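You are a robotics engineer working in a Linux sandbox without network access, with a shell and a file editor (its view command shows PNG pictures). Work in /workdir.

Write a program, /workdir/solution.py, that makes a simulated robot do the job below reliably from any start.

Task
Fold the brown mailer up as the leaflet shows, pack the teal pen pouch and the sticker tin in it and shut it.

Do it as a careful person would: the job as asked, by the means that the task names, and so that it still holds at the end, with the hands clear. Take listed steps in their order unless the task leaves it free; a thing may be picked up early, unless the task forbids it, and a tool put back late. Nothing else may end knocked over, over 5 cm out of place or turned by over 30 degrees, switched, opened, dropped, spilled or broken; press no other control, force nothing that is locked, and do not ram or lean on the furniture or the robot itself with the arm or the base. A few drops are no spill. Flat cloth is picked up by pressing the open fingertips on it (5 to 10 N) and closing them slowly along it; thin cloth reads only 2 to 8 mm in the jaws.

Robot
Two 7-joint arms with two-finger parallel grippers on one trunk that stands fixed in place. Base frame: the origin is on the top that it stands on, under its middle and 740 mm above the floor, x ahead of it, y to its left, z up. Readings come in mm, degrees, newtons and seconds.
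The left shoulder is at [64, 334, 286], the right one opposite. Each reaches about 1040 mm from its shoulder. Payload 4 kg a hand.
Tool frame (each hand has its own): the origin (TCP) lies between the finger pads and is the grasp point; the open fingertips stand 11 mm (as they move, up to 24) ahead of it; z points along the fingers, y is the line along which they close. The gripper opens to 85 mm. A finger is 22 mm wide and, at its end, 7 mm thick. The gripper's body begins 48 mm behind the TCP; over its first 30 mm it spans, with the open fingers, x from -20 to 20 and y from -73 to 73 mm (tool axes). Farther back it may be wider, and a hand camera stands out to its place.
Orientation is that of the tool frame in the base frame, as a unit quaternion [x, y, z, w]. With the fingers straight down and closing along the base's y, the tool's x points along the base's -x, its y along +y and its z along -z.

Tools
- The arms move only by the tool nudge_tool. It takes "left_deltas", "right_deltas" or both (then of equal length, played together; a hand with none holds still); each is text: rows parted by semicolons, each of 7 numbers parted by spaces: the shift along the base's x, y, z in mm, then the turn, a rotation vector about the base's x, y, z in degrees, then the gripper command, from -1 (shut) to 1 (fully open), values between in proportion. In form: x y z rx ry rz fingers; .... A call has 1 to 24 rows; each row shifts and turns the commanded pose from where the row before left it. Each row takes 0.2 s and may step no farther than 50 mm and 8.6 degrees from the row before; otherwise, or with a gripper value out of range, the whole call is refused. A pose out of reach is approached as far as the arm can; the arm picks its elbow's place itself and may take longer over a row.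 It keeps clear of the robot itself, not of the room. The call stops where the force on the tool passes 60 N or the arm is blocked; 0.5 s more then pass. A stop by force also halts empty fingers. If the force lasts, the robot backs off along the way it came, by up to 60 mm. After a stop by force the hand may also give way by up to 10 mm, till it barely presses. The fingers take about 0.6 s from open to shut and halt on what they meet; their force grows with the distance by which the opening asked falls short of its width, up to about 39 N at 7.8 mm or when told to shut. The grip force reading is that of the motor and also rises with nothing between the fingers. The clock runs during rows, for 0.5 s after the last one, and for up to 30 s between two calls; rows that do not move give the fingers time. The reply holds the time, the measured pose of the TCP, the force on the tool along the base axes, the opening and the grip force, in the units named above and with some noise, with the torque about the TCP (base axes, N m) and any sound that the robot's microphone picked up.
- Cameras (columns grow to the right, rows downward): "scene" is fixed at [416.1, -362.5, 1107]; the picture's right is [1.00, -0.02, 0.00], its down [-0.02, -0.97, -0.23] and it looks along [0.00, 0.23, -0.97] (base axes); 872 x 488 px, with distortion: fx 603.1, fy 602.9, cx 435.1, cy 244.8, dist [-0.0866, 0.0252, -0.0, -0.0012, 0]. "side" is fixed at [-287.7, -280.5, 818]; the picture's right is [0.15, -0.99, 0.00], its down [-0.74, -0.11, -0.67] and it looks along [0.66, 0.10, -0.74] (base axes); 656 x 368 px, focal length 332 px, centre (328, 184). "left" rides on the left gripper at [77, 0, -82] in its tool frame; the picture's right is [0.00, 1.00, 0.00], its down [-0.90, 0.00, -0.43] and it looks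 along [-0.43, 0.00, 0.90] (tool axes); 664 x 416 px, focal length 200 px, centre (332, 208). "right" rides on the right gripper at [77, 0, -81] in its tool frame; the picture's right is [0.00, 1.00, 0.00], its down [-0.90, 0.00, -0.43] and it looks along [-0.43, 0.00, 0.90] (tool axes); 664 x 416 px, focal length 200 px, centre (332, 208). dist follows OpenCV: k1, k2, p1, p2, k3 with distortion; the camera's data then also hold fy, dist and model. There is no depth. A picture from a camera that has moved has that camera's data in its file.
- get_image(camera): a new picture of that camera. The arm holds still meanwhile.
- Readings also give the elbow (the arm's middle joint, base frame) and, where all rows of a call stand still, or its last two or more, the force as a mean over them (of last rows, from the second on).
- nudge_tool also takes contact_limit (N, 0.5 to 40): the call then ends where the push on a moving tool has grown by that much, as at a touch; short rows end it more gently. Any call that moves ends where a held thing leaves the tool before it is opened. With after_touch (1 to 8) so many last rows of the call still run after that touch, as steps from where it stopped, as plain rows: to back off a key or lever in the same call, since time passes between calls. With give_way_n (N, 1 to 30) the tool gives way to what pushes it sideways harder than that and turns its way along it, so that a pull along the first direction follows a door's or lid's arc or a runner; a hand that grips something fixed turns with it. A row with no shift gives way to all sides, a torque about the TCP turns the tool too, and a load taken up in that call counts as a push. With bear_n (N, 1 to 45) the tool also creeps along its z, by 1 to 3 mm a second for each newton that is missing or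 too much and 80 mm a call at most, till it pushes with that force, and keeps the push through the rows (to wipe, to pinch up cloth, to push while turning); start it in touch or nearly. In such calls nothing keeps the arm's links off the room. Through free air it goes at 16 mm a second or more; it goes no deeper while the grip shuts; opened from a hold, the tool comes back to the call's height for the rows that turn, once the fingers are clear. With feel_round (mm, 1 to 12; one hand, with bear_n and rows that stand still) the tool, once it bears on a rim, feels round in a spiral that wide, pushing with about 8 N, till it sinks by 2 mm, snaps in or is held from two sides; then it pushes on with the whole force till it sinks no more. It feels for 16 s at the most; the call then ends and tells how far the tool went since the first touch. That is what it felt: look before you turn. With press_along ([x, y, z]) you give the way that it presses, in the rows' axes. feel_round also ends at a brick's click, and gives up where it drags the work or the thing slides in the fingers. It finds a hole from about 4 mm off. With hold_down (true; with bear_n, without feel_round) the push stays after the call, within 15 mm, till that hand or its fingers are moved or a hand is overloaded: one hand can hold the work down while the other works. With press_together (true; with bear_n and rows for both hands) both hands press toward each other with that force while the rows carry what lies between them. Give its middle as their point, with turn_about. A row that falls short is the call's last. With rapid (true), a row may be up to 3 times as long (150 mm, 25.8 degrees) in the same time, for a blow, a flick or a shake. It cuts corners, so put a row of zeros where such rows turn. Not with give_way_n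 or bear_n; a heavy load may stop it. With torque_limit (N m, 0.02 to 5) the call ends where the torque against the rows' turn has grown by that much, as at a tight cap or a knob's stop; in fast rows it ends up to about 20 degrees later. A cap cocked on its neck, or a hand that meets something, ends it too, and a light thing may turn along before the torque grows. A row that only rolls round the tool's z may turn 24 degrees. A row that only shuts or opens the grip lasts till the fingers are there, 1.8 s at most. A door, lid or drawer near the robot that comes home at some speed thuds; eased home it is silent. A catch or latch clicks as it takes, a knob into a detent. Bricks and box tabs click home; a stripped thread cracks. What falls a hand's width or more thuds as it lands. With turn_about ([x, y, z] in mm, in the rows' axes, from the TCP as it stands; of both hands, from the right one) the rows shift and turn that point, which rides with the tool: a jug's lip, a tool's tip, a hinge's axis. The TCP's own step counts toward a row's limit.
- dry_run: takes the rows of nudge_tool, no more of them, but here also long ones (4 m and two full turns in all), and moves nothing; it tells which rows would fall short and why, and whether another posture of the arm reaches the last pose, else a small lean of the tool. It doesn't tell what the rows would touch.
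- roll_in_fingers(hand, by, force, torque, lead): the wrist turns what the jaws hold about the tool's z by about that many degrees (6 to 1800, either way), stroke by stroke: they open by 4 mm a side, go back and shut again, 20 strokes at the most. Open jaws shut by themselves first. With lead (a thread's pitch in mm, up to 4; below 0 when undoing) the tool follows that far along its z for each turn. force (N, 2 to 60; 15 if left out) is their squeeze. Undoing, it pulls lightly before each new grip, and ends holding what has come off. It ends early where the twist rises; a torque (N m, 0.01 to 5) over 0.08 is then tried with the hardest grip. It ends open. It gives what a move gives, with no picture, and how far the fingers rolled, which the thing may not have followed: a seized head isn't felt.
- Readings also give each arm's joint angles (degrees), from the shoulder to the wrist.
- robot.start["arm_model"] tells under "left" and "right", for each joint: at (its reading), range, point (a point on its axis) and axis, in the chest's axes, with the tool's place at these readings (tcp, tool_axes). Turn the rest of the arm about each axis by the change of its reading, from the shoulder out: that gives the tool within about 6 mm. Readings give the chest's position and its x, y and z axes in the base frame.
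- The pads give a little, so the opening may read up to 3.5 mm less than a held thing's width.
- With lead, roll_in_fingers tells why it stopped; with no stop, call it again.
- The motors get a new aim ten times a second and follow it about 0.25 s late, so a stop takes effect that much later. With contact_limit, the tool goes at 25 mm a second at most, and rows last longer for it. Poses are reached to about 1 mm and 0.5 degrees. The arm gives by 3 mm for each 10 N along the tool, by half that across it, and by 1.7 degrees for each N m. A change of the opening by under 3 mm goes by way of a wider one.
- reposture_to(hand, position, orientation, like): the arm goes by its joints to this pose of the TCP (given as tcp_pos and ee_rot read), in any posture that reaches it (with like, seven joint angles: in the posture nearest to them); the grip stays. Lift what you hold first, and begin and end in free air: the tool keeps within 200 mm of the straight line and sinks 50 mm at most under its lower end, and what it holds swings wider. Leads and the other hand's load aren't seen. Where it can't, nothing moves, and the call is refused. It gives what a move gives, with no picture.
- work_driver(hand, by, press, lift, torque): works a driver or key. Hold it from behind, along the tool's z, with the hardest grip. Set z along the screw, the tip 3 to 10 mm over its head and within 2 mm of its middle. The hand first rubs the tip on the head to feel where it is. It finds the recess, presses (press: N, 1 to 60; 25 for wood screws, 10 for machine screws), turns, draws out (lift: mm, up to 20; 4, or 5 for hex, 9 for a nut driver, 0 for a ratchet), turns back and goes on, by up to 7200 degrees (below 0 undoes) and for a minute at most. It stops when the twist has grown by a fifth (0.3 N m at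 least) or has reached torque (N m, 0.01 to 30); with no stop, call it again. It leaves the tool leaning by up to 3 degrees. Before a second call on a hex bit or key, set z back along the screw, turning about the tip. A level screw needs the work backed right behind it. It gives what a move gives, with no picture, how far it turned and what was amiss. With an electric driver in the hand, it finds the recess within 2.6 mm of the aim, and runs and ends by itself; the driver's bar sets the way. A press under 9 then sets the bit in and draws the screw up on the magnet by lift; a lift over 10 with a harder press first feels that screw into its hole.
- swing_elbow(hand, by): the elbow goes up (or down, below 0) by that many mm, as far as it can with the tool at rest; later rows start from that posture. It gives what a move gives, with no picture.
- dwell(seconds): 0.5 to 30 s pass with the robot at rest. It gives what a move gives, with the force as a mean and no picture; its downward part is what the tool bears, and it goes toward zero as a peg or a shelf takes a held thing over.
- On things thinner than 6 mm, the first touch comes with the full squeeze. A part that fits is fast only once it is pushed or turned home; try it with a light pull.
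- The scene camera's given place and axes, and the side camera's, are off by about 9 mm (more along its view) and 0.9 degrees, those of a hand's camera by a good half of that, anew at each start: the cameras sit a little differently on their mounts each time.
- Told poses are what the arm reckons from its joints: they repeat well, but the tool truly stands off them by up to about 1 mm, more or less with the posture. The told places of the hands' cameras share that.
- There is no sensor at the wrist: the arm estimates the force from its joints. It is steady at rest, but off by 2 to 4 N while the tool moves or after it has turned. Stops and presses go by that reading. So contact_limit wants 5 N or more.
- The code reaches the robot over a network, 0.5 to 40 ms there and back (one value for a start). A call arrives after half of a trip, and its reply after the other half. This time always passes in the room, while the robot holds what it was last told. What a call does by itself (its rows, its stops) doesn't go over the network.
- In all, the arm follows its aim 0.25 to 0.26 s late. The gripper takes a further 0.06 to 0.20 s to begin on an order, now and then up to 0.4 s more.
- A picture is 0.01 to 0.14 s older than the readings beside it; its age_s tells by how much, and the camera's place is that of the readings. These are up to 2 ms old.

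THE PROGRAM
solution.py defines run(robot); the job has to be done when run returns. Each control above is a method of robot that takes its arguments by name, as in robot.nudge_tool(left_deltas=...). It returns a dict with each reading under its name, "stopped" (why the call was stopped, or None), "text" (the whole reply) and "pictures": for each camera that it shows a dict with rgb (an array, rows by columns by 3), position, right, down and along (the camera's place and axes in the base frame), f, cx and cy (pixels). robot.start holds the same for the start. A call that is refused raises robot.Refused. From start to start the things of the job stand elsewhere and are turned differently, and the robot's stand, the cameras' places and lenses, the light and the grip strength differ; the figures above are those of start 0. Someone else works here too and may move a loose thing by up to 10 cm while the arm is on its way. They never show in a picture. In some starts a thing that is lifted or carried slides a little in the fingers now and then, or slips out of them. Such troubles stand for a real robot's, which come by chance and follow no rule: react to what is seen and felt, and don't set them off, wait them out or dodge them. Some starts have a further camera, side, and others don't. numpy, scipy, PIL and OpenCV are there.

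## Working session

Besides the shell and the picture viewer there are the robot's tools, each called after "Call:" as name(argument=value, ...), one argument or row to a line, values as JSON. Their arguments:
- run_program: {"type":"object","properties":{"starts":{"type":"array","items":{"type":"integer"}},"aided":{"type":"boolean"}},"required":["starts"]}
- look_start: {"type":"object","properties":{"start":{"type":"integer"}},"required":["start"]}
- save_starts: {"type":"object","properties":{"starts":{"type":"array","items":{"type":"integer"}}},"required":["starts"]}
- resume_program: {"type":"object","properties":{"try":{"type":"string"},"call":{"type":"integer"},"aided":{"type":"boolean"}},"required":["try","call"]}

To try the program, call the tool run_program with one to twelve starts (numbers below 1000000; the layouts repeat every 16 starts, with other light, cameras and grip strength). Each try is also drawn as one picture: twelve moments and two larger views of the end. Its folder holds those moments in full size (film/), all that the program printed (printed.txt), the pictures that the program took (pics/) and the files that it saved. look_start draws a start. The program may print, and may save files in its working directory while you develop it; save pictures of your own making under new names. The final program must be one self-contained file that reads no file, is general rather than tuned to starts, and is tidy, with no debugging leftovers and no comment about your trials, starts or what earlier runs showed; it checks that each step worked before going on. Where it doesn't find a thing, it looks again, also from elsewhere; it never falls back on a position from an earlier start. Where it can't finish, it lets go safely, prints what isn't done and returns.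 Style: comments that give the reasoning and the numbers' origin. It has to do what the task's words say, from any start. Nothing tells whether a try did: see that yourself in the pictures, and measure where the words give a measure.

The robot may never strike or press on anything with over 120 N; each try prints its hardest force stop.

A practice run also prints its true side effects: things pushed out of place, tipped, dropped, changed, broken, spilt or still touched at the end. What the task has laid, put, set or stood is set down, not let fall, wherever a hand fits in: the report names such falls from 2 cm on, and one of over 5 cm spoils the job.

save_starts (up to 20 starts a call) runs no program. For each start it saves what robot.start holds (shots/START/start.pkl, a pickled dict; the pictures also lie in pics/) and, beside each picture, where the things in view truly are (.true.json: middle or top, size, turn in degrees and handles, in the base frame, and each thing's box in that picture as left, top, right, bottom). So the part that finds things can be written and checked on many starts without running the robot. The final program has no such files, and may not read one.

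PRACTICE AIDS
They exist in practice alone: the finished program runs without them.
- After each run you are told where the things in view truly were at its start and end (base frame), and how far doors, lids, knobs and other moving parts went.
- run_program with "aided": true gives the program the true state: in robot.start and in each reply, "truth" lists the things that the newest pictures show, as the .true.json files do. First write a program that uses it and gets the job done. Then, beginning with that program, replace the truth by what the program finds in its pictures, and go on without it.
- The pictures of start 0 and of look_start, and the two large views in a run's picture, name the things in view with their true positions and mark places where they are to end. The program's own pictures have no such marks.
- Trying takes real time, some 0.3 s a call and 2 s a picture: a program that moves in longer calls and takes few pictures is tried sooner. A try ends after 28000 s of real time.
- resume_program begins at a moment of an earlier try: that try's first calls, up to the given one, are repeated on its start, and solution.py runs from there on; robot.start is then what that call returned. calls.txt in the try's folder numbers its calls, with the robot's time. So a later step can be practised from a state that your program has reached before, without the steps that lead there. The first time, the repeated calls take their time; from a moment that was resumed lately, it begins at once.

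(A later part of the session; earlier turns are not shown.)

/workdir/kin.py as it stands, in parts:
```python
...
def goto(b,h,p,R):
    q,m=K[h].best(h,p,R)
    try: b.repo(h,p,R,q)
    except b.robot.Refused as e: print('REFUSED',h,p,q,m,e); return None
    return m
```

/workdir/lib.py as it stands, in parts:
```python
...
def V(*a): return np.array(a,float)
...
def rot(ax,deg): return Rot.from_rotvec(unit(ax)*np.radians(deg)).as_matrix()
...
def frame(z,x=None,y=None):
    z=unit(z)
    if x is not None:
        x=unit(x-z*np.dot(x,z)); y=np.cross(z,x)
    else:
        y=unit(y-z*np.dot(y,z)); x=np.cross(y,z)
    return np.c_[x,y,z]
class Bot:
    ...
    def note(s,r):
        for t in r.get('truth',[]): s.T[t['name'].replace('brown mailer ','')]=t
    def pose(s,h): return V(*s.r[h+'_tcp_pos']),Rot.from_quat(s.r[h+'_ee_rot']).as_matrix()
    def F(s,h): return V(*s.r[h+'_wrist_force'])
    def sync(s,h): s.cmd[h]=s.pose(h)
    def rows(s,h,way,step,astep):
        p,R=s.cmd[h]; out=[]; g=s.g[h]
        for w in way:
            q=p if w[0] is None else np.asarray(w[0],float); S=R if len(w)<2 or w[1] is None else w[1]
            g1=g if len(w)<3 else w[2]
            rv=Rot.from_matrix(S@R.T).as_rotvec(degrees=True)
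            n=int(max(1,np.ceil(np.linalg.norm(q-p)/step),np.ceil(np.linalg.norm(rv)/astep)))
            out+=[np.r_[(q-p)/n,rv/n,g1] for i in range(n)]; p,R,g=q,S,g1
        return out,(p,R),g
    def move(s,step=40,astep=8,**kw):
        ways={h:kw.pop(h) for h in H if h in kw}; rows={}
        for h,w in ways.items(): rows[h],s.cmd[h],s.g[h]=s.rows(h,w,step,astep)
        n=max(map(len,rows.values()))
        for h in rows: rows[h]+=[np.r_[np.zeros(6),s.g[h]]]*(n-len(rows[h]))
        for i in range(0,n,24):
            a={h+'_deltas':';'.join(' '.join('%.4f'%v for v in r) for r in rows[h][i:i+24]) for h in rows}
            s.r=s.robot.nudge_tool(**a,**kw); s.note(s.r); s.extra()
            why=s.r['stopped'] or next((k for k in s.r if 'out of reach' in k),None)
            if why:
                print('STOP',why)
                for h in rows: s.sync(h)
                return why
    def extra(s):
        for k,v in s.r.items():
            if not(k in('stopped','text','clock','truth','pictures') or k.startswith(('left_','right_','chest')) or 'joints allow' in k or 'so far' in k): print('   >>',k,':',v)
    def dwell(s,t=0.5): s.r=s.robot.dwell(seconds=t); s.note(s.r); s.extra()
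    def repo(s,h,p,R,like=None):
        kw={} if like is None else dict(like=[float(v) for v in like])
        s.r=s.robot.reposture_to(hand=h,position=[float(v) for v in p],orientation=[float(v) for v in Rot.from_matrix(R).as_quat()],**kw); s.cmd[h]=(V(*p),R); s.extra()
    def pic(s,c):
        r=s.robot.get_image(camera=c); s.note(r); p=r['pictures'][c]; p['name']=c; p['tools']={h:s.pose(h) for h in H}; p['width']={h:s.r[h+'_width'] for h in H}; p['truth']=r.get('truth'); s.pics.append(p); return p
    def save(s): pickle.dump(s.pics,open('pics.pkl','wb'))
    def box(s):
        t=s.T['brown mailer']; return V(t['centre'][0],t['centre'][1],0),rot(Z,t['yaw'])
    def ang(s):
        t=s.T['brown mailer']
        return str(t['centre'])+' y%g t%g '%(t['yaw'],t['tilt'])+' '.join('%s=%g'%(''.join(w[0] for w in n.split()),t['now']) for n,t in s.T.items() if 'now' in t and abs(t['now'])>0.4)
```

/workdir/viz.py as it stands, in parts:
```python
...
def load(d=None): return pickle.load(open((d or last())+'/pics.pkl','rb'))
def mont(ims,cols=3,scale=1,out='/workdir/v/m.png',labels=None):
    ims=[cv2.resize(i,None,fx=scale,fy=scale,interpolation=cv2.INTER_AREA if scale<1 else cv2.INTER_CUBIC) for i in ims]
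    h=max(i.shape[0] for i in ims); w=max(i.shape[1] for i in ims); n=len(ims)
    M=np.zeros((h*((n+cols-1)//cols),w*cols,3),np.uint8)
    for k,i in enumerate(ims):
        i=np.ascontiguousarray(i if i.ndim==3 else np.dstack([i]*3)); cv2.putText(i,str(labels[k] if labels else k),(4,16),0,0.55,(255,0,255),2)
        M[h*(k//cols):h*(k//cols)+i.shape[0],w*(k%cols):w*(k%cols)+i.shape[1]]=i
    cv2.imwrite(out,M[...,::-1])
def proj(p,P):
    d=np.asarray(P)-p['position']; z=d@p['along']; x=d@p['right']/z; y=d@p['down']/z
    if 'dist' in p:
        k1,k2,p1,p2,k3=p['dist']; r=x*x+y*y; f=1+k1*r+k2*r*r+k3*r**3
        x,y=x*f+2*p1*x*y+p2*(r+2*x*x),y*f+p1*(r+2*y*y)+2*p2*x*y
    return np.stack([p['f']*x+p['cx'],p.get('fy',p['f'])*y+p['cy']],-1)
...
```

```bash
cd /workdir; head -16 runs/007_start0/printed.txt | cut -c1-220; python3 viz.py "[0,2]" 2 1
```

```text
66.88288207613851
15.964599532390054
above L [20.2 35.2 14.5] [ 1.8 -0.3 -3.7] R [ -30.2 -141.3   11.7] [-1.6 -0.9 -1.9] [431.0, -230.0, 2.0] y-29 t0 
   >> stopped in row 10 (left hand) : the force on the tool changed by as much as was asked; the commanded pose now lies on the row's line, as far along as the tool got
STOP stopped in row 10 (left hand): the force on the tool changed by as much as was asked; the commanded pose now lies on the row's line, as far along as the tool got
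ltouch L [20.5 35.   4.4] [-1.3 -0.4  2.1] R [ -30.2 -141.3   11.7] [-0.1 -1.  -0.4] [431.0, -231.0, 2.0] y-29 t0 
press L [20.5 35.   4.1] [-2.  -0.2  4. ] R [ -30.2 -141.3   11.7] [-1.2 -1.8  0.4] [431.0, -231.0, 2.0] y-29 t0 
4 L [20.5 34.9  4.1] [-1.7 -0.4  3.9] R [ -29.8 -141.     4. ] [-3.9 -0.4 -0.1] [431.0, -231.0, 2.0] y-29 t0 
2 L [20.5 34.9  4.2] [-1.8 -0.2  3.8] R [ -29.8 -141.3    2.1] [-1.7  0.5 -1.4] [431.0, -231.0, 2.0] y-29 t0 
1 L [20.5 34.9  4.2] [-1.8 -0.4  3.8] R [ -29.9 -141.4    0.9] [-2.9 -0.9 -1.6] [431.0, -231.0, 2.0] y-29 t0 
0 L [20.5 34.9  4.2] [-1.9 -0.3  3.7] R [ -29.7 -141.3    0. ] [-4.1  0.1 -2.2] [431.0, -231.0, 2.0] y-29 t0 
-1 L [20.5 34.9  4.2] [-1.9 -0.6  3.8] R [ -29.6 -141.2   -0.1] [-4.5  0.1  0.7] [431.0, -231.0, 2.0] y-29 t0 
-2 L [20.6 35.   4.2] [-1.6 -0.6  3.7] R [ -29.6 -141.2   -0.1] [-4.7 -1.   3.9] [431.0, -231.0, 2.0] y-29 t0 
z1 L [20.6 35.   4.2] [-1.6 -0.4  3.8] R [ -30.6 -135.5    0.4] [-2.9 -1.8 -3.3] [431.0, -231.0, 2.0] y-29 t0 
-122 L [20.6 34.9  4.2] [-1.6 -0.6  3.8] R [ -29.6 -133.2    0.2] [-2.7 -2.5 -1.2] [431.0, -231.0, 2.0] y-29 t0 
-121 L [20.6 34.9  4.2] [-1.6 -0.4  3.7] R [ -29.9 -132.3    0.5] [-2.6 -0.1 -1.8] [431.0, -231.0, 2.0] y-29 t0 
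```

View /workdir/v/m.png

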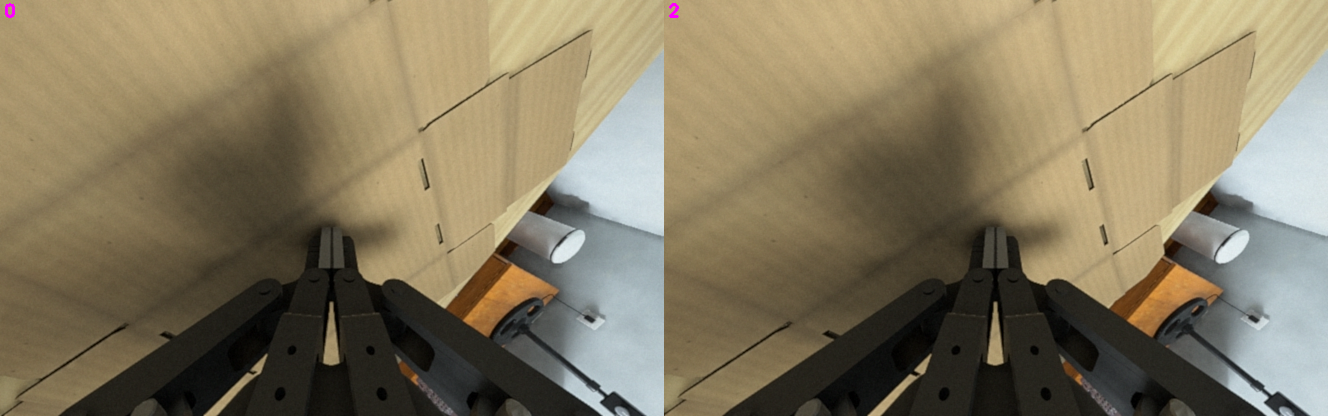

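```bash
cd /workdir; sed -i "s/or 'so far' in k)/or 'so far' in k or k.startswith('stopped'))/; s/print('STOP',why)/print('STOP',why[:70])/" lib.py; cat > solution.py <<'E'
import sys; sys.path.insert(0,'/workdir')
from kin import *
def run(robot):
    b=Bot(robot); c,B=b.box(); B=rot(Z,-29.2)
    W=lambda u,v,z:c+B@V(u,v,z)
    o=V(-11,0,24)
    loc=lambda h:B.T@(b.pose(h)[0]+b.pose(h)[1]@o-c)
    def st(t): print(t,'L',B.T@b.F('left'),'R',loc('right')[1:],B.T@b.F('right'),b.ang())
    T=lambda P,R,o=V(0,0,24),g=-1:(P-R@o,R,g)
    L=frame(B@V(0,-0.4,-1),x=B[:,1]); ol=V(0,0,11)
    b.move(left=[(V(376,-20,330),)])
    print(goto(b,'left',W(-20,60,200),L))
    R=frame(-Z,x=-B[:,1])
    print(goto(b,'right',W(-30,-150,150),R))
    b.move(left=[T(W(-30,10,15),L,ol,1)],right=[T(W(-30,-130,12),R,o)]); b.dwell(); st('above')
    b.move(left=[T(W(-30,10,-10),L,ol,1)],step=2,contact_limit=8); b.dwell(); st('ltouch'); print(b.pose('left')[0]+L@ol)
    b.move(left=[(b.cmd['left'][0]-6*Z,)]); b.dwell(); st('press'); print(b.pose('left')[0]+L@ol,b.r['left_width'])
    b.move(right=[T(W(-30,-124,0.8),R,o)]); b.dwell(); st('z1')
    F0=B.T@b.F('right')
    for v in np.arange(-120,-113,1):
        b.move(right=[T(W(-30,v,0.8),R,o)]); b.dwell(); st(v)
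        if abs((B.T@b.F('right')-F0)[1])>8: break
    r=-v-56.6; b.pic('right')
    for a in (5,10,15,20,30,45,60):
        t=np.radians(a); b.move(right=[T(W(-30,-56.6-r*np.cos(t),min(25,0.8+r*np.sin(t))),R,o)]); b.dwell(); st(a)
    b.pic('right')
    b.move(right=[T(W(-30,-130,15),R,o)]); b.dwell(); st('rel')
    b.dwell(5);  st('rel')
    for v,z in ((-58,20),(-45,40),(-30,40),(-20,35)):
        b.move(right=[T(W(-30,-100,10),R,o),T(W(-30,-70,z),R,o),T(W(-30,v,z),R,o)],step=15); b.dwell(); st(v); b.pic('right')
        b.move(right=[T(W(-30,-70,z),R,o),T(W(-30,-130,10),R,o)],step=15); b.dwell(); st('rel')
        b.dwell(5);  st('rel')
    b.save()
E
```

```text
(no output)
```

Call:
run_program(
  starts=[0],
  aided=true,
)

```text
start 0: the program ran to its end; ended at 118 s after 68 calls; force stops 0; side effects: order box is still touched; picture: runs/008_start0/film.png
truly, at the start (base frame, mm): brown mailer middle [431.0, -230.0, 2.0], turned -29.0 degrees; teal pen pouch middle [18.0, -120.0, 11.0], turned 90.0 degrees; brown mailer inside top [433.0, -227.0, 3.0], turned -29.0 degrees; sticker tin middle [822.0, -46.0, 9.0], turned 119.0 degrees; mailer leaflet middle [440.0, 177.0, 133.0], turned -12.0 degrees; brown mailer left lid wing middle [420.0, -24.0, 2.0], turned to 0.0 degrees (shut 90.0, open 0.0); brown mailer left back ear middle [369.0, -96.0, 2.0], turned to 0.0 degrees (shut 90.0, open 0.0); brown mailer lid middle [516.0, -78.0, 2.0], turned to -0.0 degrees (shut 90.0, open 0.0); brown mailer tuck flap middle [557.0, -6.0, 2.0], turned to -0.0 degrees (shut 90.0, open 0.0); brown mailer left wall top middle [287.0, -150.0, 2.0], turned to 0.0 degrees (shut 90.0, open 0.0); brown mailer left inner wall middle [257.0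, -133.0, 2.0], turned to 0.0 degrees (shut 90.0, open 0.0); brown mailer left outer wall middle [317.0, -167.0, 2.0], turned to -0.0 degrees (shut 90.0, open 0.0); brown mailer back wall middle [474.0, -154.0, 2.0], turned to -0.0 degrees (shut 90.0, open 0.0); brown mailer right front ear middle [493.0, -365.0, 2.0], turned to -0.0 degrees (shut 90.0, open 0.0); brown mailer front wall middle [388.0, -307.0, 2.0], turned to 0.0 degrees (shut 90.0, open 0.0); brown mailer left front ear middle [284.0, -247.0, 2.0], turned to -0.0 degrees (shut 90.0, open 0.0)
truly, at the end (base frame, mm): brown mailer middle [435.0, -227.0, 2.0], turned -29.0 degrees; teal pen pouch middle [18.0, -120.0, 11.0], turned 90.0 degrees; brown mailer inside top [437.0, -223.0, 3.0], turned -29.0 degrees; sticker tin middle [822.0, -46.0, 9.0], turned 119.0 degrees; brown mailer front wall middle [392.0, -303.0, 2.0], turned to 1.0 degrees (shut 90.0, open 0.0); brown mailer back wall middle [478.0, -150.0, 2.0], turned to 0.0 degrees (shut 90.0, open 0.0); brown mailer left outer wall middle [322.0, -163.0, 2.0], turned to 0.1 degrees (shut 90.0, open 0.0); brown mailer left front ear middle [288.0, -243.0, 2.0], turned to 0.0 degrees (shut 90.0, open 0.0); brown mailer left back ear middle [373.0, -92.0, 2.0], turned to 0.0 degrees (shut 90.0, open 0.0); brown mailer left wall top middle [291.0, -146.0, 2.0], turned to -0.0 degrees (shut 90.0, open 0.0); brown mailer right outer wall middle [548.0, -290.0, 2.0], turned to 0.0 degrees (shut 90.0, open 0.0); brown mailer right front ear middle [497.0, -361.0, 2.0], turned to -0.0 degrees (shut 90.0, open 0.0); brown mailer lid middle [521.0, -75.0, 2.0], turned to -0.0 degrees (shut 90.0, open 0.0); brown mailer right back ear middle [582.0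, -210.0, 2.0], turned to 0.0 degrees (shut 90.0, open 0.0); brown mailer left inner wall middle [262.0, -129.0, 2.0], turned to -0.0 degrees (shut 90.0, open 0.0); brown mailer left lid wing middle [425.0, -20.0, 2.0], turned to 0.0 degrees (shut 90.0, open 0.0)
truly, parts that move: brown mailer left lid wing turns from 90 (shut) to 0 (open) degrees: 0 at the start, 0 to 0 on the way, 0 at the end; brown mailer left back ear turns from 90 (shut) to 0 (open) degrees: 0 at the start, 0 to 0 on the way, 0 at the end; brown mailer lid turns from 90 (shut) to 0 (open) degrees: -0 at the start, -0 to -0 on the way, -0 at the end; brown mailer tuck flap turns from 90 (shut) to 0 (open) degrees: -0 at the start, -0 to -0 on the way, -0 at the end; brown mailer left wall top turns from 90 (shut) to 0 (open) degrees: 0 at the start, 0 to 0 on the way, -0 at the end; brown mailer left inner wall turns from 90 (shut) to 0 (open) degrees: 0 at the start, 0 to 0 on the way, -0 at the end; brown mailer left outer wall turns from 90 (shut) to 0 (open) degrees: -0 at the start, -0 to 0.3 on the way, 0.1 at the end; brown mailer back wall turns from 90 (shut) to 0 (open) degrees: -0 at the start, -0 to 1.5 on the way, 0 at the end
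, 2.0] y-29 t0 
-119 L [-0.9  0.4  8.3] R [-119.8    0.2] [-1.9 -4.5 -1.7] [431.0, -231.0, 2.0] y-29 t0 
-118 L [-1.3  0.9  8.5] R [-119.7    0.2] [-4.1 -5.4 -1.9] [431.0, -231.0, 2.0] y-29 t0 
-117 L [-1.3  0.9  8.5] R [-119.5    0.2] [-3.  -6.5 -2.5] [431.0, -230.0, 2.0] y-29 t0 
-116 L [-0.6  1.7  8.7] R [-118.     0.2] [-2.6 -8.2 -2. ] [432.0, -229.0, 2.0] y-29 t0 
-115 L [-0.4  2.2  8.5] R [-117.4    0.4] [-3.3 -8.5 -1.6] [433.0, -229.0, 2.0] y-29 t0 
-114 L [-0.8  2.2  8.5] R [-116.3    0.2] [-2.1 -7.3 -1.6] [433.0, -228.0, 2.0] y-29 t0 
5 L [-0.2  2.5  8.2] R [-115.9    4.8] [-0.8 -8.6 -3.3] [433.0, -228.0, 2.0] y-29 t0 fw=4.1
10 L [-0.6  2.5  8.5] R [-115.1    9.8] [-0.1 -5.6 -4.3] [433.0, -228.0, 2.0] y-29 t0 fw=8.4
15 L [-0.6  3.2  9.2] R [-114.2   14.4] [-2.1 -5.4 -3.6] [434.0, -227.0, 2.0] y-29 t1 bw=0.7 fw=10.2
20 L [-0.6  3.3  9.8] R [-113.3   19. ] [-2.  -8.1 -3.6] [434.0, -227.0, 3.0] y-29 t1 bw=1.2 fw=12
30 L [-1.4  5.  10.9] R [-110.1   24.2] [ -1.2 -10.9  -2.8] [435.0, -226.0, 3.0] y-29 t1 bw=1.4 fw=16.3
45 L [-0.2  3.1  9.5] R [-96.8  24.6] [-3.1 -2.5 -2.2] [435.0, -226.0, 2.0] y-29 t0 fw=0.9
60 L [-0.4  2.9  9.4] R [-84.8  24.8] [-2.6 -0.2 -2. ] [435.0, -226.0, 2.0] y-29 t0 fw=0.9
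rel L [-0.4  3.   9.4] R [-129.7   15.1] [-2.2  0.2 -0.9] [435.0, -226.0, 2.0] y-29 t0 fw=0.9
rel L [0.  2.9 9. ] R [-129.7   15.1] [-2.3  0.8 -0.8] [435.0, -227.0, 2.0] y-29 t0 fw=0.9
-58 L [-0.1  2.6  9.2] R [-57.3  19.7] [-2.6 -1.  -3. ] [435.0, -227.0, 2.0] y-29 t0 fw=0.9
rel L [-0.1  2.6  8.9] R [-129.9    9.9] [-0.6  0.5 -0.7] [435.0, -227.0, 2.0] y-29 t0 fw=0.9
rel L [-0.2  2.5  8.9] R [-129.9    9.9] [-1.4  0.5 -1. ] [435.0, -227.0, 2.0] y-29 t0 fw=0.9
-45 L [-0.2  2.3  9.1] R [-45.1  40. ] [-3.1 -0.2 -0.9] [435.0, -227.0, 2.0] y-29 t0 fw=0.9
rel L [-0.2  2.3  8.7] R [-130.1   10. ] [-2.4 -0.6 -1.7] [434.0, -227.0, 2.0] y-29 t0 fw=0.9
rel L [-0.1  2.1  8.6] R [-130.1   10. ] [-2.  -0.7 -2.2] [434.0, -227.0, 2.0] y-29 t0 fw=1
-30 L [0.2 2.2 8.8] R [-30.4  39.7] [-2.5 -0.7 -0.3] [434.0, -227.0, 2.0] y-29 t0 fw=1
rel L [0.2 2.1 8.8] R [-130.6   10.2] [-2.6  0.1 -1. ] [434.0, -227.0, 2.0] y-29 t0 fw=1
rel L [0.1 2.2 8.7] R [-130.6   10.1] [-1.5 -0.2 -0.2] [434.0, -227.0, 2.0] y-29 t0 fw=1
-20 L [-1.1  6.3  8.3] R [-23.4  34.8] [ -0.7 -10.4  -0.1] [436.0, -225.0, 2.0] y-29 t0 fw=1
rel L [0.3 1.7 7.8] R [-130.7   10. ] [-2.6 -0.7 -0.7] [435.0, -227.0, 2.0] y-29 t0 fw=1
rel L [0.5 1.6 7.8] R [-130.7   10. ] [-2.1  0.3 -1.7] [435.0, -227.0, 2.0] y-29 t0 fw=1
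```

```bash
cd /workdir; cat > pr <<'E'
#!/bin/bash
d=$(ls -d /workdir/runs/* | sort -V | tail -1); n=$(wc -c < $d/printed.txt); if [ $n -gt 1900 ]; then head -c $((n-1800)) $d/printed.txt | cut -c1-260; fi
E
chmod +x pr; ./pr
```

```text
49.52897427117587
15.964599532390054
above L [ 1.8 -0.8 -3.4] R [-129.9   11.7] [-2.1 -0.6 -1.3] [431.0, -230.0, 2.0] y-29 t0 
STOP stopped in row 8 (left hand): the force on the tool changed by as much
ltouch L [-0.6  0.   0.9] R [-129.9   11.7] [-1.4 -0.8  0.2] [431.0, -231.0, 2.0] y-29 t0 
[ 410.2 -206.9    7.1]
press L [-1.3  0.4  8.6] R [-129.9   11.7] [-2.3 -2.3  1.3] [431.0, -231.0, 2.0] y-29 t0 
[ 410.6 -207.2    6.7] 85.5
z1 L [-0.8  0.7  8.5] R [-123.6    0.3] [-3.2 -0.8 -0.3] [431.0, -231.0, 2.0] y-29 t0 
-120 L [-1.   0.6  8.3] R [-120.1    0.2] [-2.1 -0.  -1.4] [431.0, -231.0, 2.0] y-29 t0 
-119 L [-0.9  0.4  8.3] R [-119.8    0.2] [-1.9 -4.5 -1.7] [431.0, -231.0, 2.0] y-29 t0 
-118 L [-1.3  0.9  8.5] R [-119.7    0.2] [-4.1 -5.4 -1.9] [431.0, -231.0, 2.0] y-29 t0 
-117 L [-1.3  0.9  8.5] R [-119.5    0.2] [-3.  -6.5 -2.5] [431.0, -230.0, 2.0] y-29 t0 
-116 L [-0.6  1.7  8.7] R [-118.     0.2] [-2.6 -8.2 -2. ] [432.0, -229.0, 2.0] y-29 t0 
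-115 L [-0.4  2.2  8.5] R [-117.4    0.4] [-3.3 -8.5 -1.6] [433.0, -229.0, 2.0] y-29 t0 
-114 L [-0.8  2.2  8.5] R [-116.3    0.2] [-2.1 -7.3 -1.6] [433.0, -228.0, 2.0] y-29 t0 
5 L [-0.2  2.5  8.2] R [-115.9    4.8] [-0.8 -8.6 -3.3] [433.0, -228.0, 2.0] y-29 t0 fw=4.1
10 L [-0.6  2.5  8.5] R [-115.1    9.8] [-0.1 -5.6 -4.3] [
```

```bash
cd /workdir; python3 - <<'E'
s=open('solution.py').read()
a=s.index("    b.move(left=[(b.cmd['left'][0]-6*Z,)])")
s=s[:a]+'''    b.move(left=[(b.cmd['left'][0]-20*Z,)],step=5); b.dwell(); st('press'); print(b.pose('left')[0]+L@ol,b.r['left_width'])
    b.move(right=[T(W(-30,-124,1.2),R,o)]); 
    b.move(right=[T(W(-30,-115,1.2),R,o)],step=3); st('push'); r=115-56.6
    arc=lambda a:T(W(-30,-56.6-r*np.cos(np.radians(a)),1.2+r*np.sin(np.radians(a))),R,o)
    b.move(right=[arc(a) for a in range(5,41,5)]); st('arc')
    b.move(right=[T(W(-30,-80,30),R,o)],step=5); st('in')
    b.pic('right')
    R2=rot(B[:,0],25)@R
    for v,z,S in ((-70,30,R),(-58,30,R),(-48,40,R2),(-38,40,R2),(-28,40,R2),(-20,35,R2)):
        b.move(right=[T(W(-30,-90,5),R,o),T(W(-30,-70,z),R,o),T(W(-30,v,z),S,o)],step=15); b.dwell(); st(v)
        b.move(right=[T(W(-30,-70,z),R,o),T(W(-30,-90,5),R,o),T(W(-30,-125,5),R,o)],step=15); b.dwell(); st('rel')
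        b.dwell(5);  st('rel')
    b.pic('right')
    b.save()
'''
s=s.replace("W(-30,10,","W(-30,25,").replace("V(0,-0.4,-1)","V(0,-0.3,-1)")
open('solution.py','w').write(s)
E
sed -i 's/1900/2500/; s/1800/2400/' pr
```

```text
(no output)
```

Call:
run_program(
  starts=[0],
  aided=true,
)

```text
start 0: the program ran to its end; ended at 117 s after 45 calls; force stops 0; side effects: order box is still touched; picture: runs/009_start0/film.png
truly, at the start (base frame, mm): brown mailer middle [431.0, -230.0, 2.0], turned -29.0 degrees; teal pen pouch middle [18.0, -120.0, 11.0], turned 90.0 degrees; brown mailer inside top [433.0, -227.0, 3.0], turned -29.0 degrees; sticker tin middle [822.0, -46.0, 9.0], turned 119.0 degrees; mailer leaflet middle [440.0, 177.0, 133.0], turned -12.0 degrees; brown mailer left lid wing middle [420.0, -24.0, 2.0], turned to 0.0 degrees (shut 90.0, open 0.0); brown mailer left back ear middle [369.0, -96.0, 2.0], turned to 0.0 degrees (shut 90.0, open 0.0); brown mailer lid middle [516.0, -78.0, 2.0], turned to -0.0 degrees (shut 90.0, open 0.0); brown mailer tuck flap middle [557.0, -6.0, 2.0], turned to -0.0 degrees (shut 90.0, open 0.0); brown mailer left wall top middle [287.0, -150.0, 2.0], turned to 0.0 degrees (shut 90.0, open 0.0); brown mailer left inner wall middle [257.0, -133.0, 2.0], turned to 0.0 degrees (shut 90.0, open 0.0); brown mailer left outer wall middle [317.0, -167.0, 2.0], turned to -0.0 degrees (shut 90.0, open 0.0); brown mailer back wall middle [474.0, -154.0, 2.0], turned to -0.0 degrees (shut 90.0, open 0.0); brown mailer right front ear middle [493.0, -365.0, 2.0], turned to -0.0 degrees (shut 90.0, open 0.0); brown mailer front wall middle [388.0, -307.0, 2.0], turned to 0.0 degrees (shut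 90.0, open 0.0); brown mailer left front ear middle [284.0, -247.0, 2.0], turned to -0.0 degrees (shut 90.0, open 0.0)
truly, at the end (base frame, mm): brown mailer middle [446.0, -214.0, 2.0], turned -29.0 degrees; teal pen pouch middle [18.0, -120.0, 11.0], turned 90.0 degrees; brown mailer inside top [448.0, -210.0, 3.0], turned -29.0 degrees; sticker tin middle [822.0, -46.0, 9.0], turned 119.0 degrees; brown mailer back wall middle [489.0, -137.0, 2.0], turned to 0.0 degrees (shut 90.0, open 0.0); brown mailer front wall middle [411.0, -277.0, 28.0], turned to 58.3 degrees (shut 90.0, open 0.0); brown mailer left outer wall middle [333.0, -150.0, 2.0], turned to 0.4 degrees (shut 90.0, open 0.0); brown mailer left back ear middle [384.0, -79.0, 2.0], turned to 0.9 degrees (shut 90.0, open 0.0); brown mailer left front ear middle [306.0, -218.0, 27.0], turned to 0.0 degrees (shut 90.0, open 0.0); brown mailer left wall top middle [302.0, -133.0, 2.0], turned to -0.2 degrees (shut 90.0, open 0.0); brown mailer right outer wall middle [560.0, -277.0, 2.0], turned to 0.6 degrees (shut 90.0, open 0.0); brown mailer lid middle [532.0, -61.0, 2.0], turned to -0.1 degrees (shut 90.0, open 0.0); brown mailer right back ear middle [593.0, -197.0, 2.0], turned to 0.6 degrees (shut 90.0, open 0.0); brown mailer right front ear middle [516.0, -335.0, 27.0], turned to -0.0 degrees (shut 90.0, open 0.0); brown mailer left inner wall middle [273.0, -116.0, 2.0], turned to -0.1 degrees (shut 90.0, open 0.0); brown mailer left lid wing middle [436.0, -7.0, 2.0], turned to -0.0 degrees (shut 90.0, open 0.0)
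truly, parts that move: brown mailer left lid wing turns from 90 (shut) to 0 (open) degrees: 0 at the start, 0 to 0 on the way, -0 at the end; brown mailer left back ear turns from 90 (shut) to 0 (open) degrees: 0 at the start, 0 to 1 on the way, 0.9 at the end; brown mailer lid turns from 90 (shut) to 0 (open) degrees: -0 at the start, -0.2 to -0 on the way, -0.1 at the end; brown mailer tuck flap turns from 90 (shut) to 0 (open) degrees: -0 at the start, -0 to -0 on the way, -0 at the end; brown mailer left wall top turns from 90 (shut) to 0 (open) degrees: 0 at the start, -0.2 to 0 on the way, -0.2 at the end; brown mailer left inner wall turns from 90 (shut) to 0 (open) degrees: 0 at the start, -0.1 to 0 on the way, -0.1 at the end; brown mailer left outer wall turns from 90 (shut) to 0 (open) degrees: -0 at the start, -0 to 0.6 on the way, 0.4 at the end; brown mailer back wall turns from 90 (shut) to 0 (open) degrees: -0 at the start, -0 to 0.2 on the way, 0 at the end
8.9  4.9 29.6] R [-129.7   12.8] [-2.7 -1.5  0.8] [431.0, -231.0, 2.0] y-29 t0 
[ 418.  -194.6    5.4] 85.8
push L [-8.5  4.8 29.5] R [-119.8    1. ] [-0.7 -9.  -0.4] [431.0, -231.0, 2.0] y-29 t0 
arc L [-8.5  4.5 29.2] R [-106.2   39.8] [ -0.8 -12.7   2.5] [431.0, -231.0, 2.0] y-29 t0 fw=37.9
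in L [-6.4  4.8 28. ] R [-79.7  31. ] [-3.5 -0.7 -0.3] [434.0, -229.0, 2.0] y-29 t0 low=0.6 fw=13.6 row=0.7
-70 L [-6.   4.6 28. ] R [-70.   30.6] [-0.3 -2.1 -1.7] [434.0, -229.0, 2.0] y-29 t0 low=0.6 fw=10.8 row=0.7
rel L [-6.2  4.5 28.1] R [-125.3    5.5] [-3.5 -1.6 -3.3] [434.0, -229.0, 2.0] y-29 t0 low=0.6 fw=11.2 row=0.7
rel L [-5.8  4.1 28.1] R [-125.3    5.4] [-2.3 -0.4 -2.9] [434.0, -229.0, 2.0] y-29 t0 low=0.6 fw=11.2 row=0.7
-58 L [-2.6  9.9 24.8] R [-60.   31.1] [-1.7 -7.2  0.1] [447.0, -211.0, 2.0] y-30 t0 lbe=1 low=0.5 fw=65.1 row=0.7 rbe=0.6
rel L [-2.7 10.1 25.4] R [-124.5    6.1] [-3.3 -0.4 -2. ] [447.0, -212.0, 2.0] y-30 t0 lbe=1 low=0.5 fw=31.6 row=0.7 rbe=0.6
rel L [-2.4  9.8 25.3] R [-124.6    6.1] [-3.8  0.3 -1.9] [447.0, -212.0, 2.0] y-29 t0 lbe=1 fw=31.6 row=0.7 rbe=0.6
-48 L [-2.3  9.4 24.9] R [-48.8  41.5] [-4.4 -4.5 -1.6] [447.0, -212.0, 2.0] y-29 t0 lbe=1 fw=70.1 row=0.7 rbe=0.6
rel L [-2.2  9.1 24.9] R [-125.2    5.6] [-1.4 -0.6 -3.1] [446.0, -212.0, 2.0] y-29 t0 lbe=1 fw=35.6 row=0.7 rbe=0.6
rel L [-2.4  8.8 24.7] R [-125.2    5.6] [-1.7 -0.4 -0.8] [446.0, -212.0, 2.0] y-29 t0 lbe=1 fw=35.6 row=0.7 rbe=0.6
-38 L [-2.7  8.7 24.5] R [-38.9  41.7] [-5.6 -6.7  0.2] [446.0, -213.0, 2.0] y-29 t0 lbe=1 fw=84 row=0.7 rbe=0.6
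rel L [-2.7  8.2 24.6] R [-125.2    5.7] [-2.5  0.1 -0.4] [446.0, -213.0, 2.0] y-29 t0 lbe=1 fw=41.9 row=0.7 rbe=0.6
rel L [-2.1  7.7 24.6] R [-125.2    5.7] [-1.1 -1.3 -2.5] [446.0, -213.0, 2.0] y-29 t0 lbe=1 fw=41.9 row=0.7 rbe=0.6
-28 L [-2.4  7.9 24.1] R [-29.3  40.7] [-4.2 -6.1 -2.5] [446.0, -213.0, 2.0] y-29 t0 lbe=1 fw=98.6 row=0.7 rbe=0.6
rel L [-1.9  7.7 24.2] R [-124.9    5.9] [-2.3 -0.2 -1.4] [446.0, -213.0, 2.0] y-29 t0 lbe=1 fw=49.9 row=0.7 rbe=0.6
rel L [-2.1  7.5 24.2] R [-124.9    5.8] [-1.9 -0.1 -1.2] [446.0, -213.0, 2.0] y-29 t0 lbe=1 fw=49.9 row=0.7 rbe=0.6
-20 L [-2.   7.4 24. ] R [-21.1  35.6] [-3.6 -7.7 -2.1] [446.0, -213.0, 2.0] y-29 t0 lbe=0.9 fw=113.1 row=0.6 rbe=0.6
rel L [-1.7  7.2 23.8] R [-125.5    5.9] [-3.5 -0.6 -0.9] [446.0, -213.0, 2.0] y-29 t0 lbe=0.9 fw=58.3 row=0.6 rbe=0.6
rel L [-1.4  7.  23.6] R [-125.4    5.9] [-3.6 -0.1 -2.7] [446.0, -214.0, 2.0] y-29 t0 lbe=0.9 fw=58.3 row=0.6 rbe=0.6
```

```bash
cd /workdir; ./pr
```

```text
47.01610746793587
15.964599532390054
above L [ 1.7 -0.6 -3.3] R [-129.7   12.6] [-1.3 -0.1 -1.5] [431.0, -230.0, 2.0] y-29 t0 
STOP stopped in row 8 (left hand): the force on the tool changed by as much
ltouch L [-0.6  0.3  1.4] R [-129.7   12.6] [-1.6 -0.4 -0.3] [431.0, -230.0, 2.0] y-29 t0 
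[ 417.2 -193.8    6.3]
press L [-8.9  4.9 29.6] R [-129.7   12.8] [-2.7 -1.5  0.8] [431.0, -231.0, 2.0] y-29 t0 
[ 418.  -194.6    5.
```

```bash
cd /workdir; cat > solution.py <<'E'
import sys; sys.path.insert(0,'/workdir')
from kin import *
def run(robot):
    b=Bot(robot); b.dwell(); c,B=b.box(); B=rot(Z,-29.3)
    W=lambda u,v,z:c+B@V(u,v,z)
    o=V(-11,0,24)
    loc=lambda h:B.T@(b.pose(h)[0]+b.pose(h)[1]@o-c)
    def st(t): print(t,'R',loc('right')[1:],(B.T@b.F('right'))[1:],b.T['front wall']['now'])
    T=lambda P,R,o=V(0,0,24),g=-1:(P-R@o,R,g)
    L=frame(B@V(0,-0.3,-1),x=B[:,1]); ol=V(0,0,11)
    R=frame(-Z,x=-B[:,1]); R2=rot(B[:,0],25)@R
    b.move(left=[(b.cmd['left'][0]+20*Z,),T(W(-30,95,15),L,ol,1)])
    b.move(left=[T(W(-30,95,-10),L,ol,1)],step=4)
    for v,z,t in ((-20,35,0.5),(-20,35,0.5),(-20,35,25),(-12,28,0.5),(-8,18,0.5),(-8,8,0.5),(-8,4,10)):
        b.move(right=[T(W(-30,-90,15),R,o),T(W(-30,-70,35),R,o),T(W(-30,-45,42),R2,o),T(W(-30,-20,35),R2,o),T(W(-30,v,z),R2 if z>20 else R,o)],step=10); b.dwell(t); st((v,z,t))
        b.move(right=[T(W(-30,-20,35),R2,o),T(W(-30,-45,42),R2,o),T(W(-30,-70,35),R,o),T(W(-30,-105,15),R,o)],step=15); b.dwell(); st('rel')
    b.dwell(30);  st('rel')
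    b.pic('right')
    b.save()
E
```

```text
(no output)
```

Call:
resume_program(
  try="009_start0",
  call=44,
  aided=true,
)

```text
start 0: the program ran to its end; ended at 246 s after 33 calls; force stops 0; side effects: order box is still touched; picture: runs/010_start0/film.png
truly, at the start (base frame, mm): brown mailer middle [431.0, -230.0, 2.0], turned -29.0 degrees; teal pen pouch middle [18.0, -120.0, 11.0], turned 90.0 degrees; brown mailer inside top [433.0, -227.0, 3.0], turned -29.0 degrees; sticker tin middle [822.0, -46.0, 9.0], turned 119.0 degrees; mailer leaflet middle [440.0, 177.0, 133.0], turned -12.0 degrees; brown mailer left lid wing middle [420.0, -24.0, 2.0], turned to 0.0 degrees (shut 90.0, open 0.0); brown mailer left back ear middle [369.0, -96.0, 2.0], turned to 0.0 degrees (shut 90.0, open 0.0); brown mailer lid middle [516.0, -78.0, 2.0], turned to -0.0 degrees (shut 90.0, open 0.0); brown mailer tuck flap middle [557.0, -6.0, 2.0], turned to -0.0 degrees (shut 90.0, open 0.0); brown mailer left wall top middle [287.0, -150.0, 2.0], turned to 0.0 degrees (shut 90.0, open 0.0); brown mailer left inner wall middle [257.0, -133.0, 2.0], turned to 0.0 degrees (shut 90.0, open 0.0); brown mailer left outer wall middle [317.0, -167.0, 2.0], turned to -0.0 degrees (shut 90.0, open 0.0); brown mailer back wall middle [474.0, -154.0, 2.0], turned to -0.0 degrees (shut 90.0, open 0.0); brown mailer right front ear middle [493.0, -365.0, 2.0], turned to -0.0 degrees (shut 90.0, open 0.0); brown mailer front wall middle [388.0, -307.0, 2.0], turned to 0.0 degrees (shut 90.0, open 0.0); brown mailer left front ear middle [284.0, -247.0, 2.0], turned to -0.0 degrees (shut 90.0, open 0.0)
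truly, at the end (base frame, mm): brown mailer middle [479.0, -174.0, 2.0], turned -31.0 degrees; teal pen pouch middle [18.0, -120.0, 11.0], turned 90.0 degrees; brown mailer inside top [481.0, -170.0, 3.0], turned -31.0 degrees; sticker tin middle [822.0, -46.0, 9.0], turned 119.0 degrees; brown mailer back wall middle [524.0, -98.0, 2.0], turned to 0.0 degrees (shut 90.0, open 0.0); brown mailer left back ear middle [420.0, -37.0, 2.0], turned to 0.9 degrees (shut 90.0, open 0.0); brown mailer front wall middle [441.0, -236.0, 28.0], turned to 58.3 degrees (shut 90.0, open 0.0); brown mailer left outer wall middle [367.0, -107.0, 2.0], turned to 0.2 degrees (shut 90.0, open 0.0); brown mailer left front ear middle [339.0, -174.0, 27.0], turned to -0.0 degrees (shut 90.0, open 0.0); brown mailer left wall top middle [337.0, -89.0, 2.0], turned to -0.1 degrees (shut 90.0, open 0.0); brown mailer lid middle [569.0, -24.0, 2.0], turned to -0.0 degrees (shut 90.0, open 0.0); brown mailer left lid wing middle [474.0, 33.0, 2.0], turned to 0.1 degrees (shut 90.0, open 0.0); brown mailer right back ear middle [626.0, -161.0, 2.0], turned to 0.5 degrees (shut 90.0, open 0.0); brown mailer left inner wall middle [308.0, -71.0, 2.0], turned to -0.1 degrees (shut 90.0, open 0.0); brown mailer right outer wall middle [590.0, -241.0, 2.0], turned to 0.1 degrees (shut 90.0, open 0.0); brown mailer right front ear middle [544.0, -297.0, 27.0], turned to -0.0 degrees (shut 90.0, open 0.0)
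truly, parts that move: brown mailer left lid wing turns from 90 (shut) to 0 (open) degrees: 0 at the start, 0 to 0.1 on the way, 0.1 at the end; brown mailer left back ear turns from 90 (shut) to 0 (open) degrees: 0 at the start, 0 to 1 on the way, 0.9 at the end; brown mailer lid turns from 90 (shut) to 0 (open) degrees: -0 at the start, -0.2 to 0.1 on the way, -0 at the end; brown mailer tuck flap turns from 90 (shut) to 0 (open) degrees: -0 at the start, -0 to -0 on the way, -0 at the end; brown mailer left wall top turns from 90 (shut) to 0 (open) degrees: 0 at the start, -0.2 to 0 on the way, -0.1 at the end; brown mailer left inner wall turns from 90 (shut) to 0 (open) degrees: 0 at the start, -0.1 to 0 on the way, -0.1 at the end; brown mailer left outer wall turns from 90 (shut) to 0 (open) degrees: -0 at the start, -0 to 0.6 on the way, 0.2 at the end; brown mailer back wall turns from 90 (shut) to 0 (open) degrees: -0 at the start, -0 to 0.2 on the way, 0 at the end
STOP stopped in row 3 (left hand): the held thing left the tool; the comman
(-20, 35, 0.5) R [-19.7  35.2] [-3.   1.3] 72.3
rel R [-104.4   15.3] [-0.3 -2.9] 58.3
(-20, 35, 0.5) R [-20.   34.9] [-2.7 -1. ] 71.0
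rel R [-104.2   15.6] [0.5 2.5] 58.3
(-20, 35, 25) R [-19.9  34.8] [-1.6 -0.4] 70.0
rel R [-104.1   15.4] [ 0.1 -0.4] 58.3
(-12, 28, 0.5) R [-12.   28.5] [-3.4  1.3] 79.5
rel R [-104.2   15. ] [ 1.3 -1. ] 58.3
(-8, 18, 0.5) R [-7.  25.8] [-6.1 16.7] 89.8
rel R [-104.1   15.5] [ 1.1 -1.6] 58.3
(-8, 8, 0.5) R [-6.9 25.6] [-11.4  38.9] 89.6
rel R [-104.1   15.6] [ 1.6 -0.3] 58.3
(-8, 4, 10) R [-5.9 25.6] [-9.6 46.9] 89.6
rel R [-104.1   15.4] [ 1.2 -0.2] 58.3
rel R [-104.1   15.4] [ 1.  -1.1] 58.3
```

```bash
cd /workdir; python3 - <<'E'
s=open('lib.py').read()
a=s.index("    def rows("); e=s.index("    def extra(")
s=s[:a]+'''    def rows(s,h,way,step,astep):
        p,R=s.cmd[h]; out=[]; g=s.g[h]
        for w in way:
            q=p if w[0] is None else np.asarray(w[0],float); S=R if len(w)<2 or w[1] is None else w[1]
            g=g if len(w)<3 else w[2]
            rv=Rot.from_matrix(S@R.T).as_rotvec(degrees=True)
            n=int(max(1,np.ceil(np.linalg.norm(q-p)/step),np.ceil(np.linalg.norm(rv)/astep)))
            out+=[(p+(q-p)*i/n,Rot.from_rotvec(rv*i/n,degrees=True).as_matrix()@R,g) for i in range(1,n+1)]; p,R=q,S
        return out
    def move(s,step=40,astep=8,**kw):
        import re
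        ways={h:kw.pop(h) for h in H if h in kw}
        rows={h:s.rows(h,w,step,astep) for h,w in ways.items()}
        while any(rows.values()):
            n=min(24,max(map(len,rows.values()))); a={}
            for h in rows:
                rows[h]+=[rows[h][-1] if rows[h] else (*s.cmd[h],s.g[h])]*(n-len(rows[h])); t=[]
                for p,R,g in rows[h][:n]:
                    t.append(' '.join('%.4f'%v for v in np.r_[p-s.cmd[h][0],Rot.from_matrix(R@s.cmd[h][1].T).as_rotvec(degrees=True),g])); s.cmd[h]=(p,R); s.g[h]=g
                a[h+'_deltas']=';'.join(t)
            s.r=s.robot.nudge_tool(**a,**kw); s.note(s.r); s.extra()
            why=s.r['stopped'] or next((k for k in s.r if 'out of reach' in k),None)
            if why:
                if 'as much as' not in why: print('STOP',why[:200])
                if 'held thing left' in why:
                    n=int((re.findall(r'row (\\d+)',why) or [n])[0])-1
                    for h in rows: s.sync(h); rows[h]=s.rows(h,rows[h][n:],49,8.5)
                    continue
                for h in rows: s.sync(h)
                return why
            rows={h:r[n:] for h,r in rows.items()}
'''+s[e:]
open('lib.py','w').write(s)
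E
sed -i "s/b.cmd\['left'\]\[0\]+20\*Z,),T(W(-30,95,15),L,ol,1)\])/b.cmd['left'][0]+40*Z,)]); b.dwell(); b.sync('left'); b.move(left=[T(W(-30,95,15),L,ol,1)])/" solution.py
```

```text
(no output)
```

Call:
resume_program(
  try="009_start0",
  call=44,
  aided=true,
)

```text
start 0: the program ran to its end; ended at 246 s after 36 calls; force stops 0; side effects: order box back is still touched; picture: runs/011_start0/film.png
truly, at the start (base frame, mm): brown mailer middle [431.0, -230.0, 2.0], turned -29.0 degrees; teal pen pouch middle [18.0, -120.0, 11.0], turned 90.0 degrees; brown mailer inside top [433.0, -227.0, 3.0], turned -29.0 degrees; sticker tin middle [822.0, -46.0, 9.0], turned 119.0 degrees; mailer leaflet middle [440.0, 177.0, 133.0], turned -12.0 degrees; brown mailer left lid wing middle [420.0, -24.0, 2.0], turned to 0.0 degrees (shut 90.0, open 0.0); brown mailer left back ear middle [369.0, -96.0, 2.0], turned to 0.0 degrees (shut 90.0, open 0.0); brown mailer lid middle [516.0, -78.0, 2.0], turned to -0.0 degrees (shut 90.0, open 0.0); brown mailer tuck flap middle [557.0, -6.0, 2.0], turned to -0.0 degrees (shut 90.0, open 0.0); brown mailer left wall top middle [287.0, -150.0, 2.0], turned to 0.0 degrees (shut 90.0, open 0.0); brown mailer left inner wall middle [257.0, -133.0, 2.0], turned to 0.0 degrees (shut 90.0, open 0.0); brown mailer left outer wall middle [317.0, -167.0, 2.0], turned to -0.0 degrees (shut 90.0, open 0.0); brown mailer back wall middle [474.0, -154.0, 2.0], turned to -0.0 degrees (shut 90.0, open 0.0); brown mailer right front ear middle [493.0, -365.0, 2.0], turned to -0.0 degrees (shut 90.0, open 0.0); brown mailer front wall middle [388.0, -307.0, 2.0], turned to 0.0 degrees (shut 90.0, open 0.0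); brown mailer left front ear middle [284.0, -247.0, 2.0], turned to -0.0 degrees (shut 90.0, open 0.0)
truly, at the end (base frame, mm): brown mailer middle [451.0, -211.0, 2.0], turned -29.0 degrees; teal pen pouch middle [18.0, -120.0, 11.0], turned 90.0 degrees; brown mailer inside top [453.0, -207.0, 3.0], turned -29.0 degrees; sticker tin middle [822.0, -46.0, 9.0], turned 119.0 degrees; brown mailer back wall middle [493.0, -134.0, 2.0], turned to -0.0 degrees (shut 90.0, open 0.0); brown mailer front wall middle [426.0, -257.0, 33.0], turned to 97.4 degrees (shut 90.0, open 0.0); brown mailer lid middle [535.0, -58.0, 2.0], turned to 0.3 degrees (shut 90.0, open 0.0); brown mailer left back ear middle [387.0, -77.0, 2.0], turned to 0.9 degrees (shut 90.0, open 0.0); brown mailer left front ear middle [318.0, -218.0, 34.0], turned to -44.6 degrees (shut 90.0, open 0.0); brown mailer left lid wing middle [438.0, -5.0, 2.0], turned to 0.4 degrees (shut 90.0, open 0.0); brown mailer left outer wall middle [337.0, -148.0, 2.0], turned to 0.1 degrees (shut 90.0, open 0.0); brown mailer right back ear middle [598.0, -193.0, 2.0], turned to 0.5 degrees (shut 90.0, open 0.0); brown mailer right front ear middle [516.0, -326.0, 34.0], turned to -44.6 degrees (shut 90.0, open 0.0); brown mailer right lid wing middle [632.0, -111.0, 2.0], turned to 0.2 degrees (shut 90.0, open 0.0); brown mailer tuck flap middle [575.0, 15.0, 2.0], turned to -0.0 degrees (shut 90.0, open 0.0); brown mailer left wall top middle [306.0, -132.0, 2.0], turned to 0.0 degrees (shut 90.0, open 0.0)
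truly, parts that move: brown mailer left lid wing turns from 90 (shut) to 0 (open) degrees: 0 at the start, 0 to 0.4 on the way, 0.4 at the end; brown mailer left back ear turns from 90 (shut) to 0 (open) degrees: 0 at the start, 0 to 0.9 on the way, 0.9 at the end; brown mailer lid turns from 90 (shut) to 0 (open) degrees: -0 at the start, -0.1 to 0.3 on the way, 0.3 at the end; brown mailer tuck flap turns from 90 (shut) to 0 (open) degrees: -0 at the start, -0 to -0 on the way, -0 at the end; brown mailer left wall top turns from 90 (shut) to 0 (open) degrees: 0 at the start, -0.2 to 0.1 on the way, 0 at the end; brown mailer left inner wall turns from 90 (shut) to 0 (open) degrees: 0 at the start, -0.1 to 0 on the way, -0.1 at the end; brown mailer left outer wall turns from 90 (shut) to 0 (open) degrees: -0 at the start, -0 to 0.4 on the way, 0.1 at the end; brown mailer back wall turns from 90 (shut) to 0 (open) degrees: -0 at the start, -0.1 to 2.4 on the way, -0 at the end
STOP stopped in row 1 (left hand): the held thing left the tool; the commanded pose is now the measured one
(-20, 35, 0.5) R [-21.   36.3] [-7.7  3.7] 138.0
rel R [-104.2   15.3] [-0.8 -3.1] 73.6
(-20, 35, 0.5) R [-21.2  35.9] [-6.9  1.3] 138.2
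rel R [-104.5   14.4] [0.5 1.8] 77.9
(-20, 35, 25) R [-20.6  36. ] [-6.7  0.9] 138.3
rel R [-104.5   15.3] [-0.2 -0.3] 82.3
(-12, 28, 0.5) R [-16.6  30.3] [-14.1   5. ] 143.3
rel R [-104.2   15.5] [ 1.2 -1.1] 83.7
(-8, 18, 0.5) R [-14.1  25.9] [-19.4  21.2] 147.5
rel R [-104.2   15.2] [ 1.  -1.4] 85.6
(-8, 8, 0.5) R [-12.5  22.7] [-19.8  33.3] 152.2
rel R [-104.3   15.3] [1.5 0.1] 87.9
(-8, 4, 10) R [-8.4 15.2] [-9.7 28.3] 163.0
rel R [-104.2   15.2] [1.  0.4] 97.4
rel R [-104.2   15.2] [ 1.  -0.7] 97.4
```

```bash
cd /workdir
cat > t1.py <<'E'
from viz import *
from lib import *
s=0.22
x,y=np.meshgrid(np.arange(1100,-700,-1/s),np.arange(1000,-1000,-1/s),indexing='ij')
ims=[]
for i in range(16):
    p=pickle.load(open(f'shots/{i}/start.pkl','rb'))['pictures']['scene']
    q=proj(p,np.stack([x,y,0*x],-1)).astype(np.float32)
    im=cv2.remap(cv2.GaussianBlur(p['rgb'],(0,0),1),q[...,0],q[...,1],cv2.INTER_LINEAR)
    for a,b in ((60,330),(60,-330),(0,0),(300,0)): cv2.circle(im,(int((1000-b)*s),int((1100-a)*s)),4,(255,0,0),-1)
    ims.append(im)
mont(ims,4)
E
python3 t1.py
```

```text
(no output)
```

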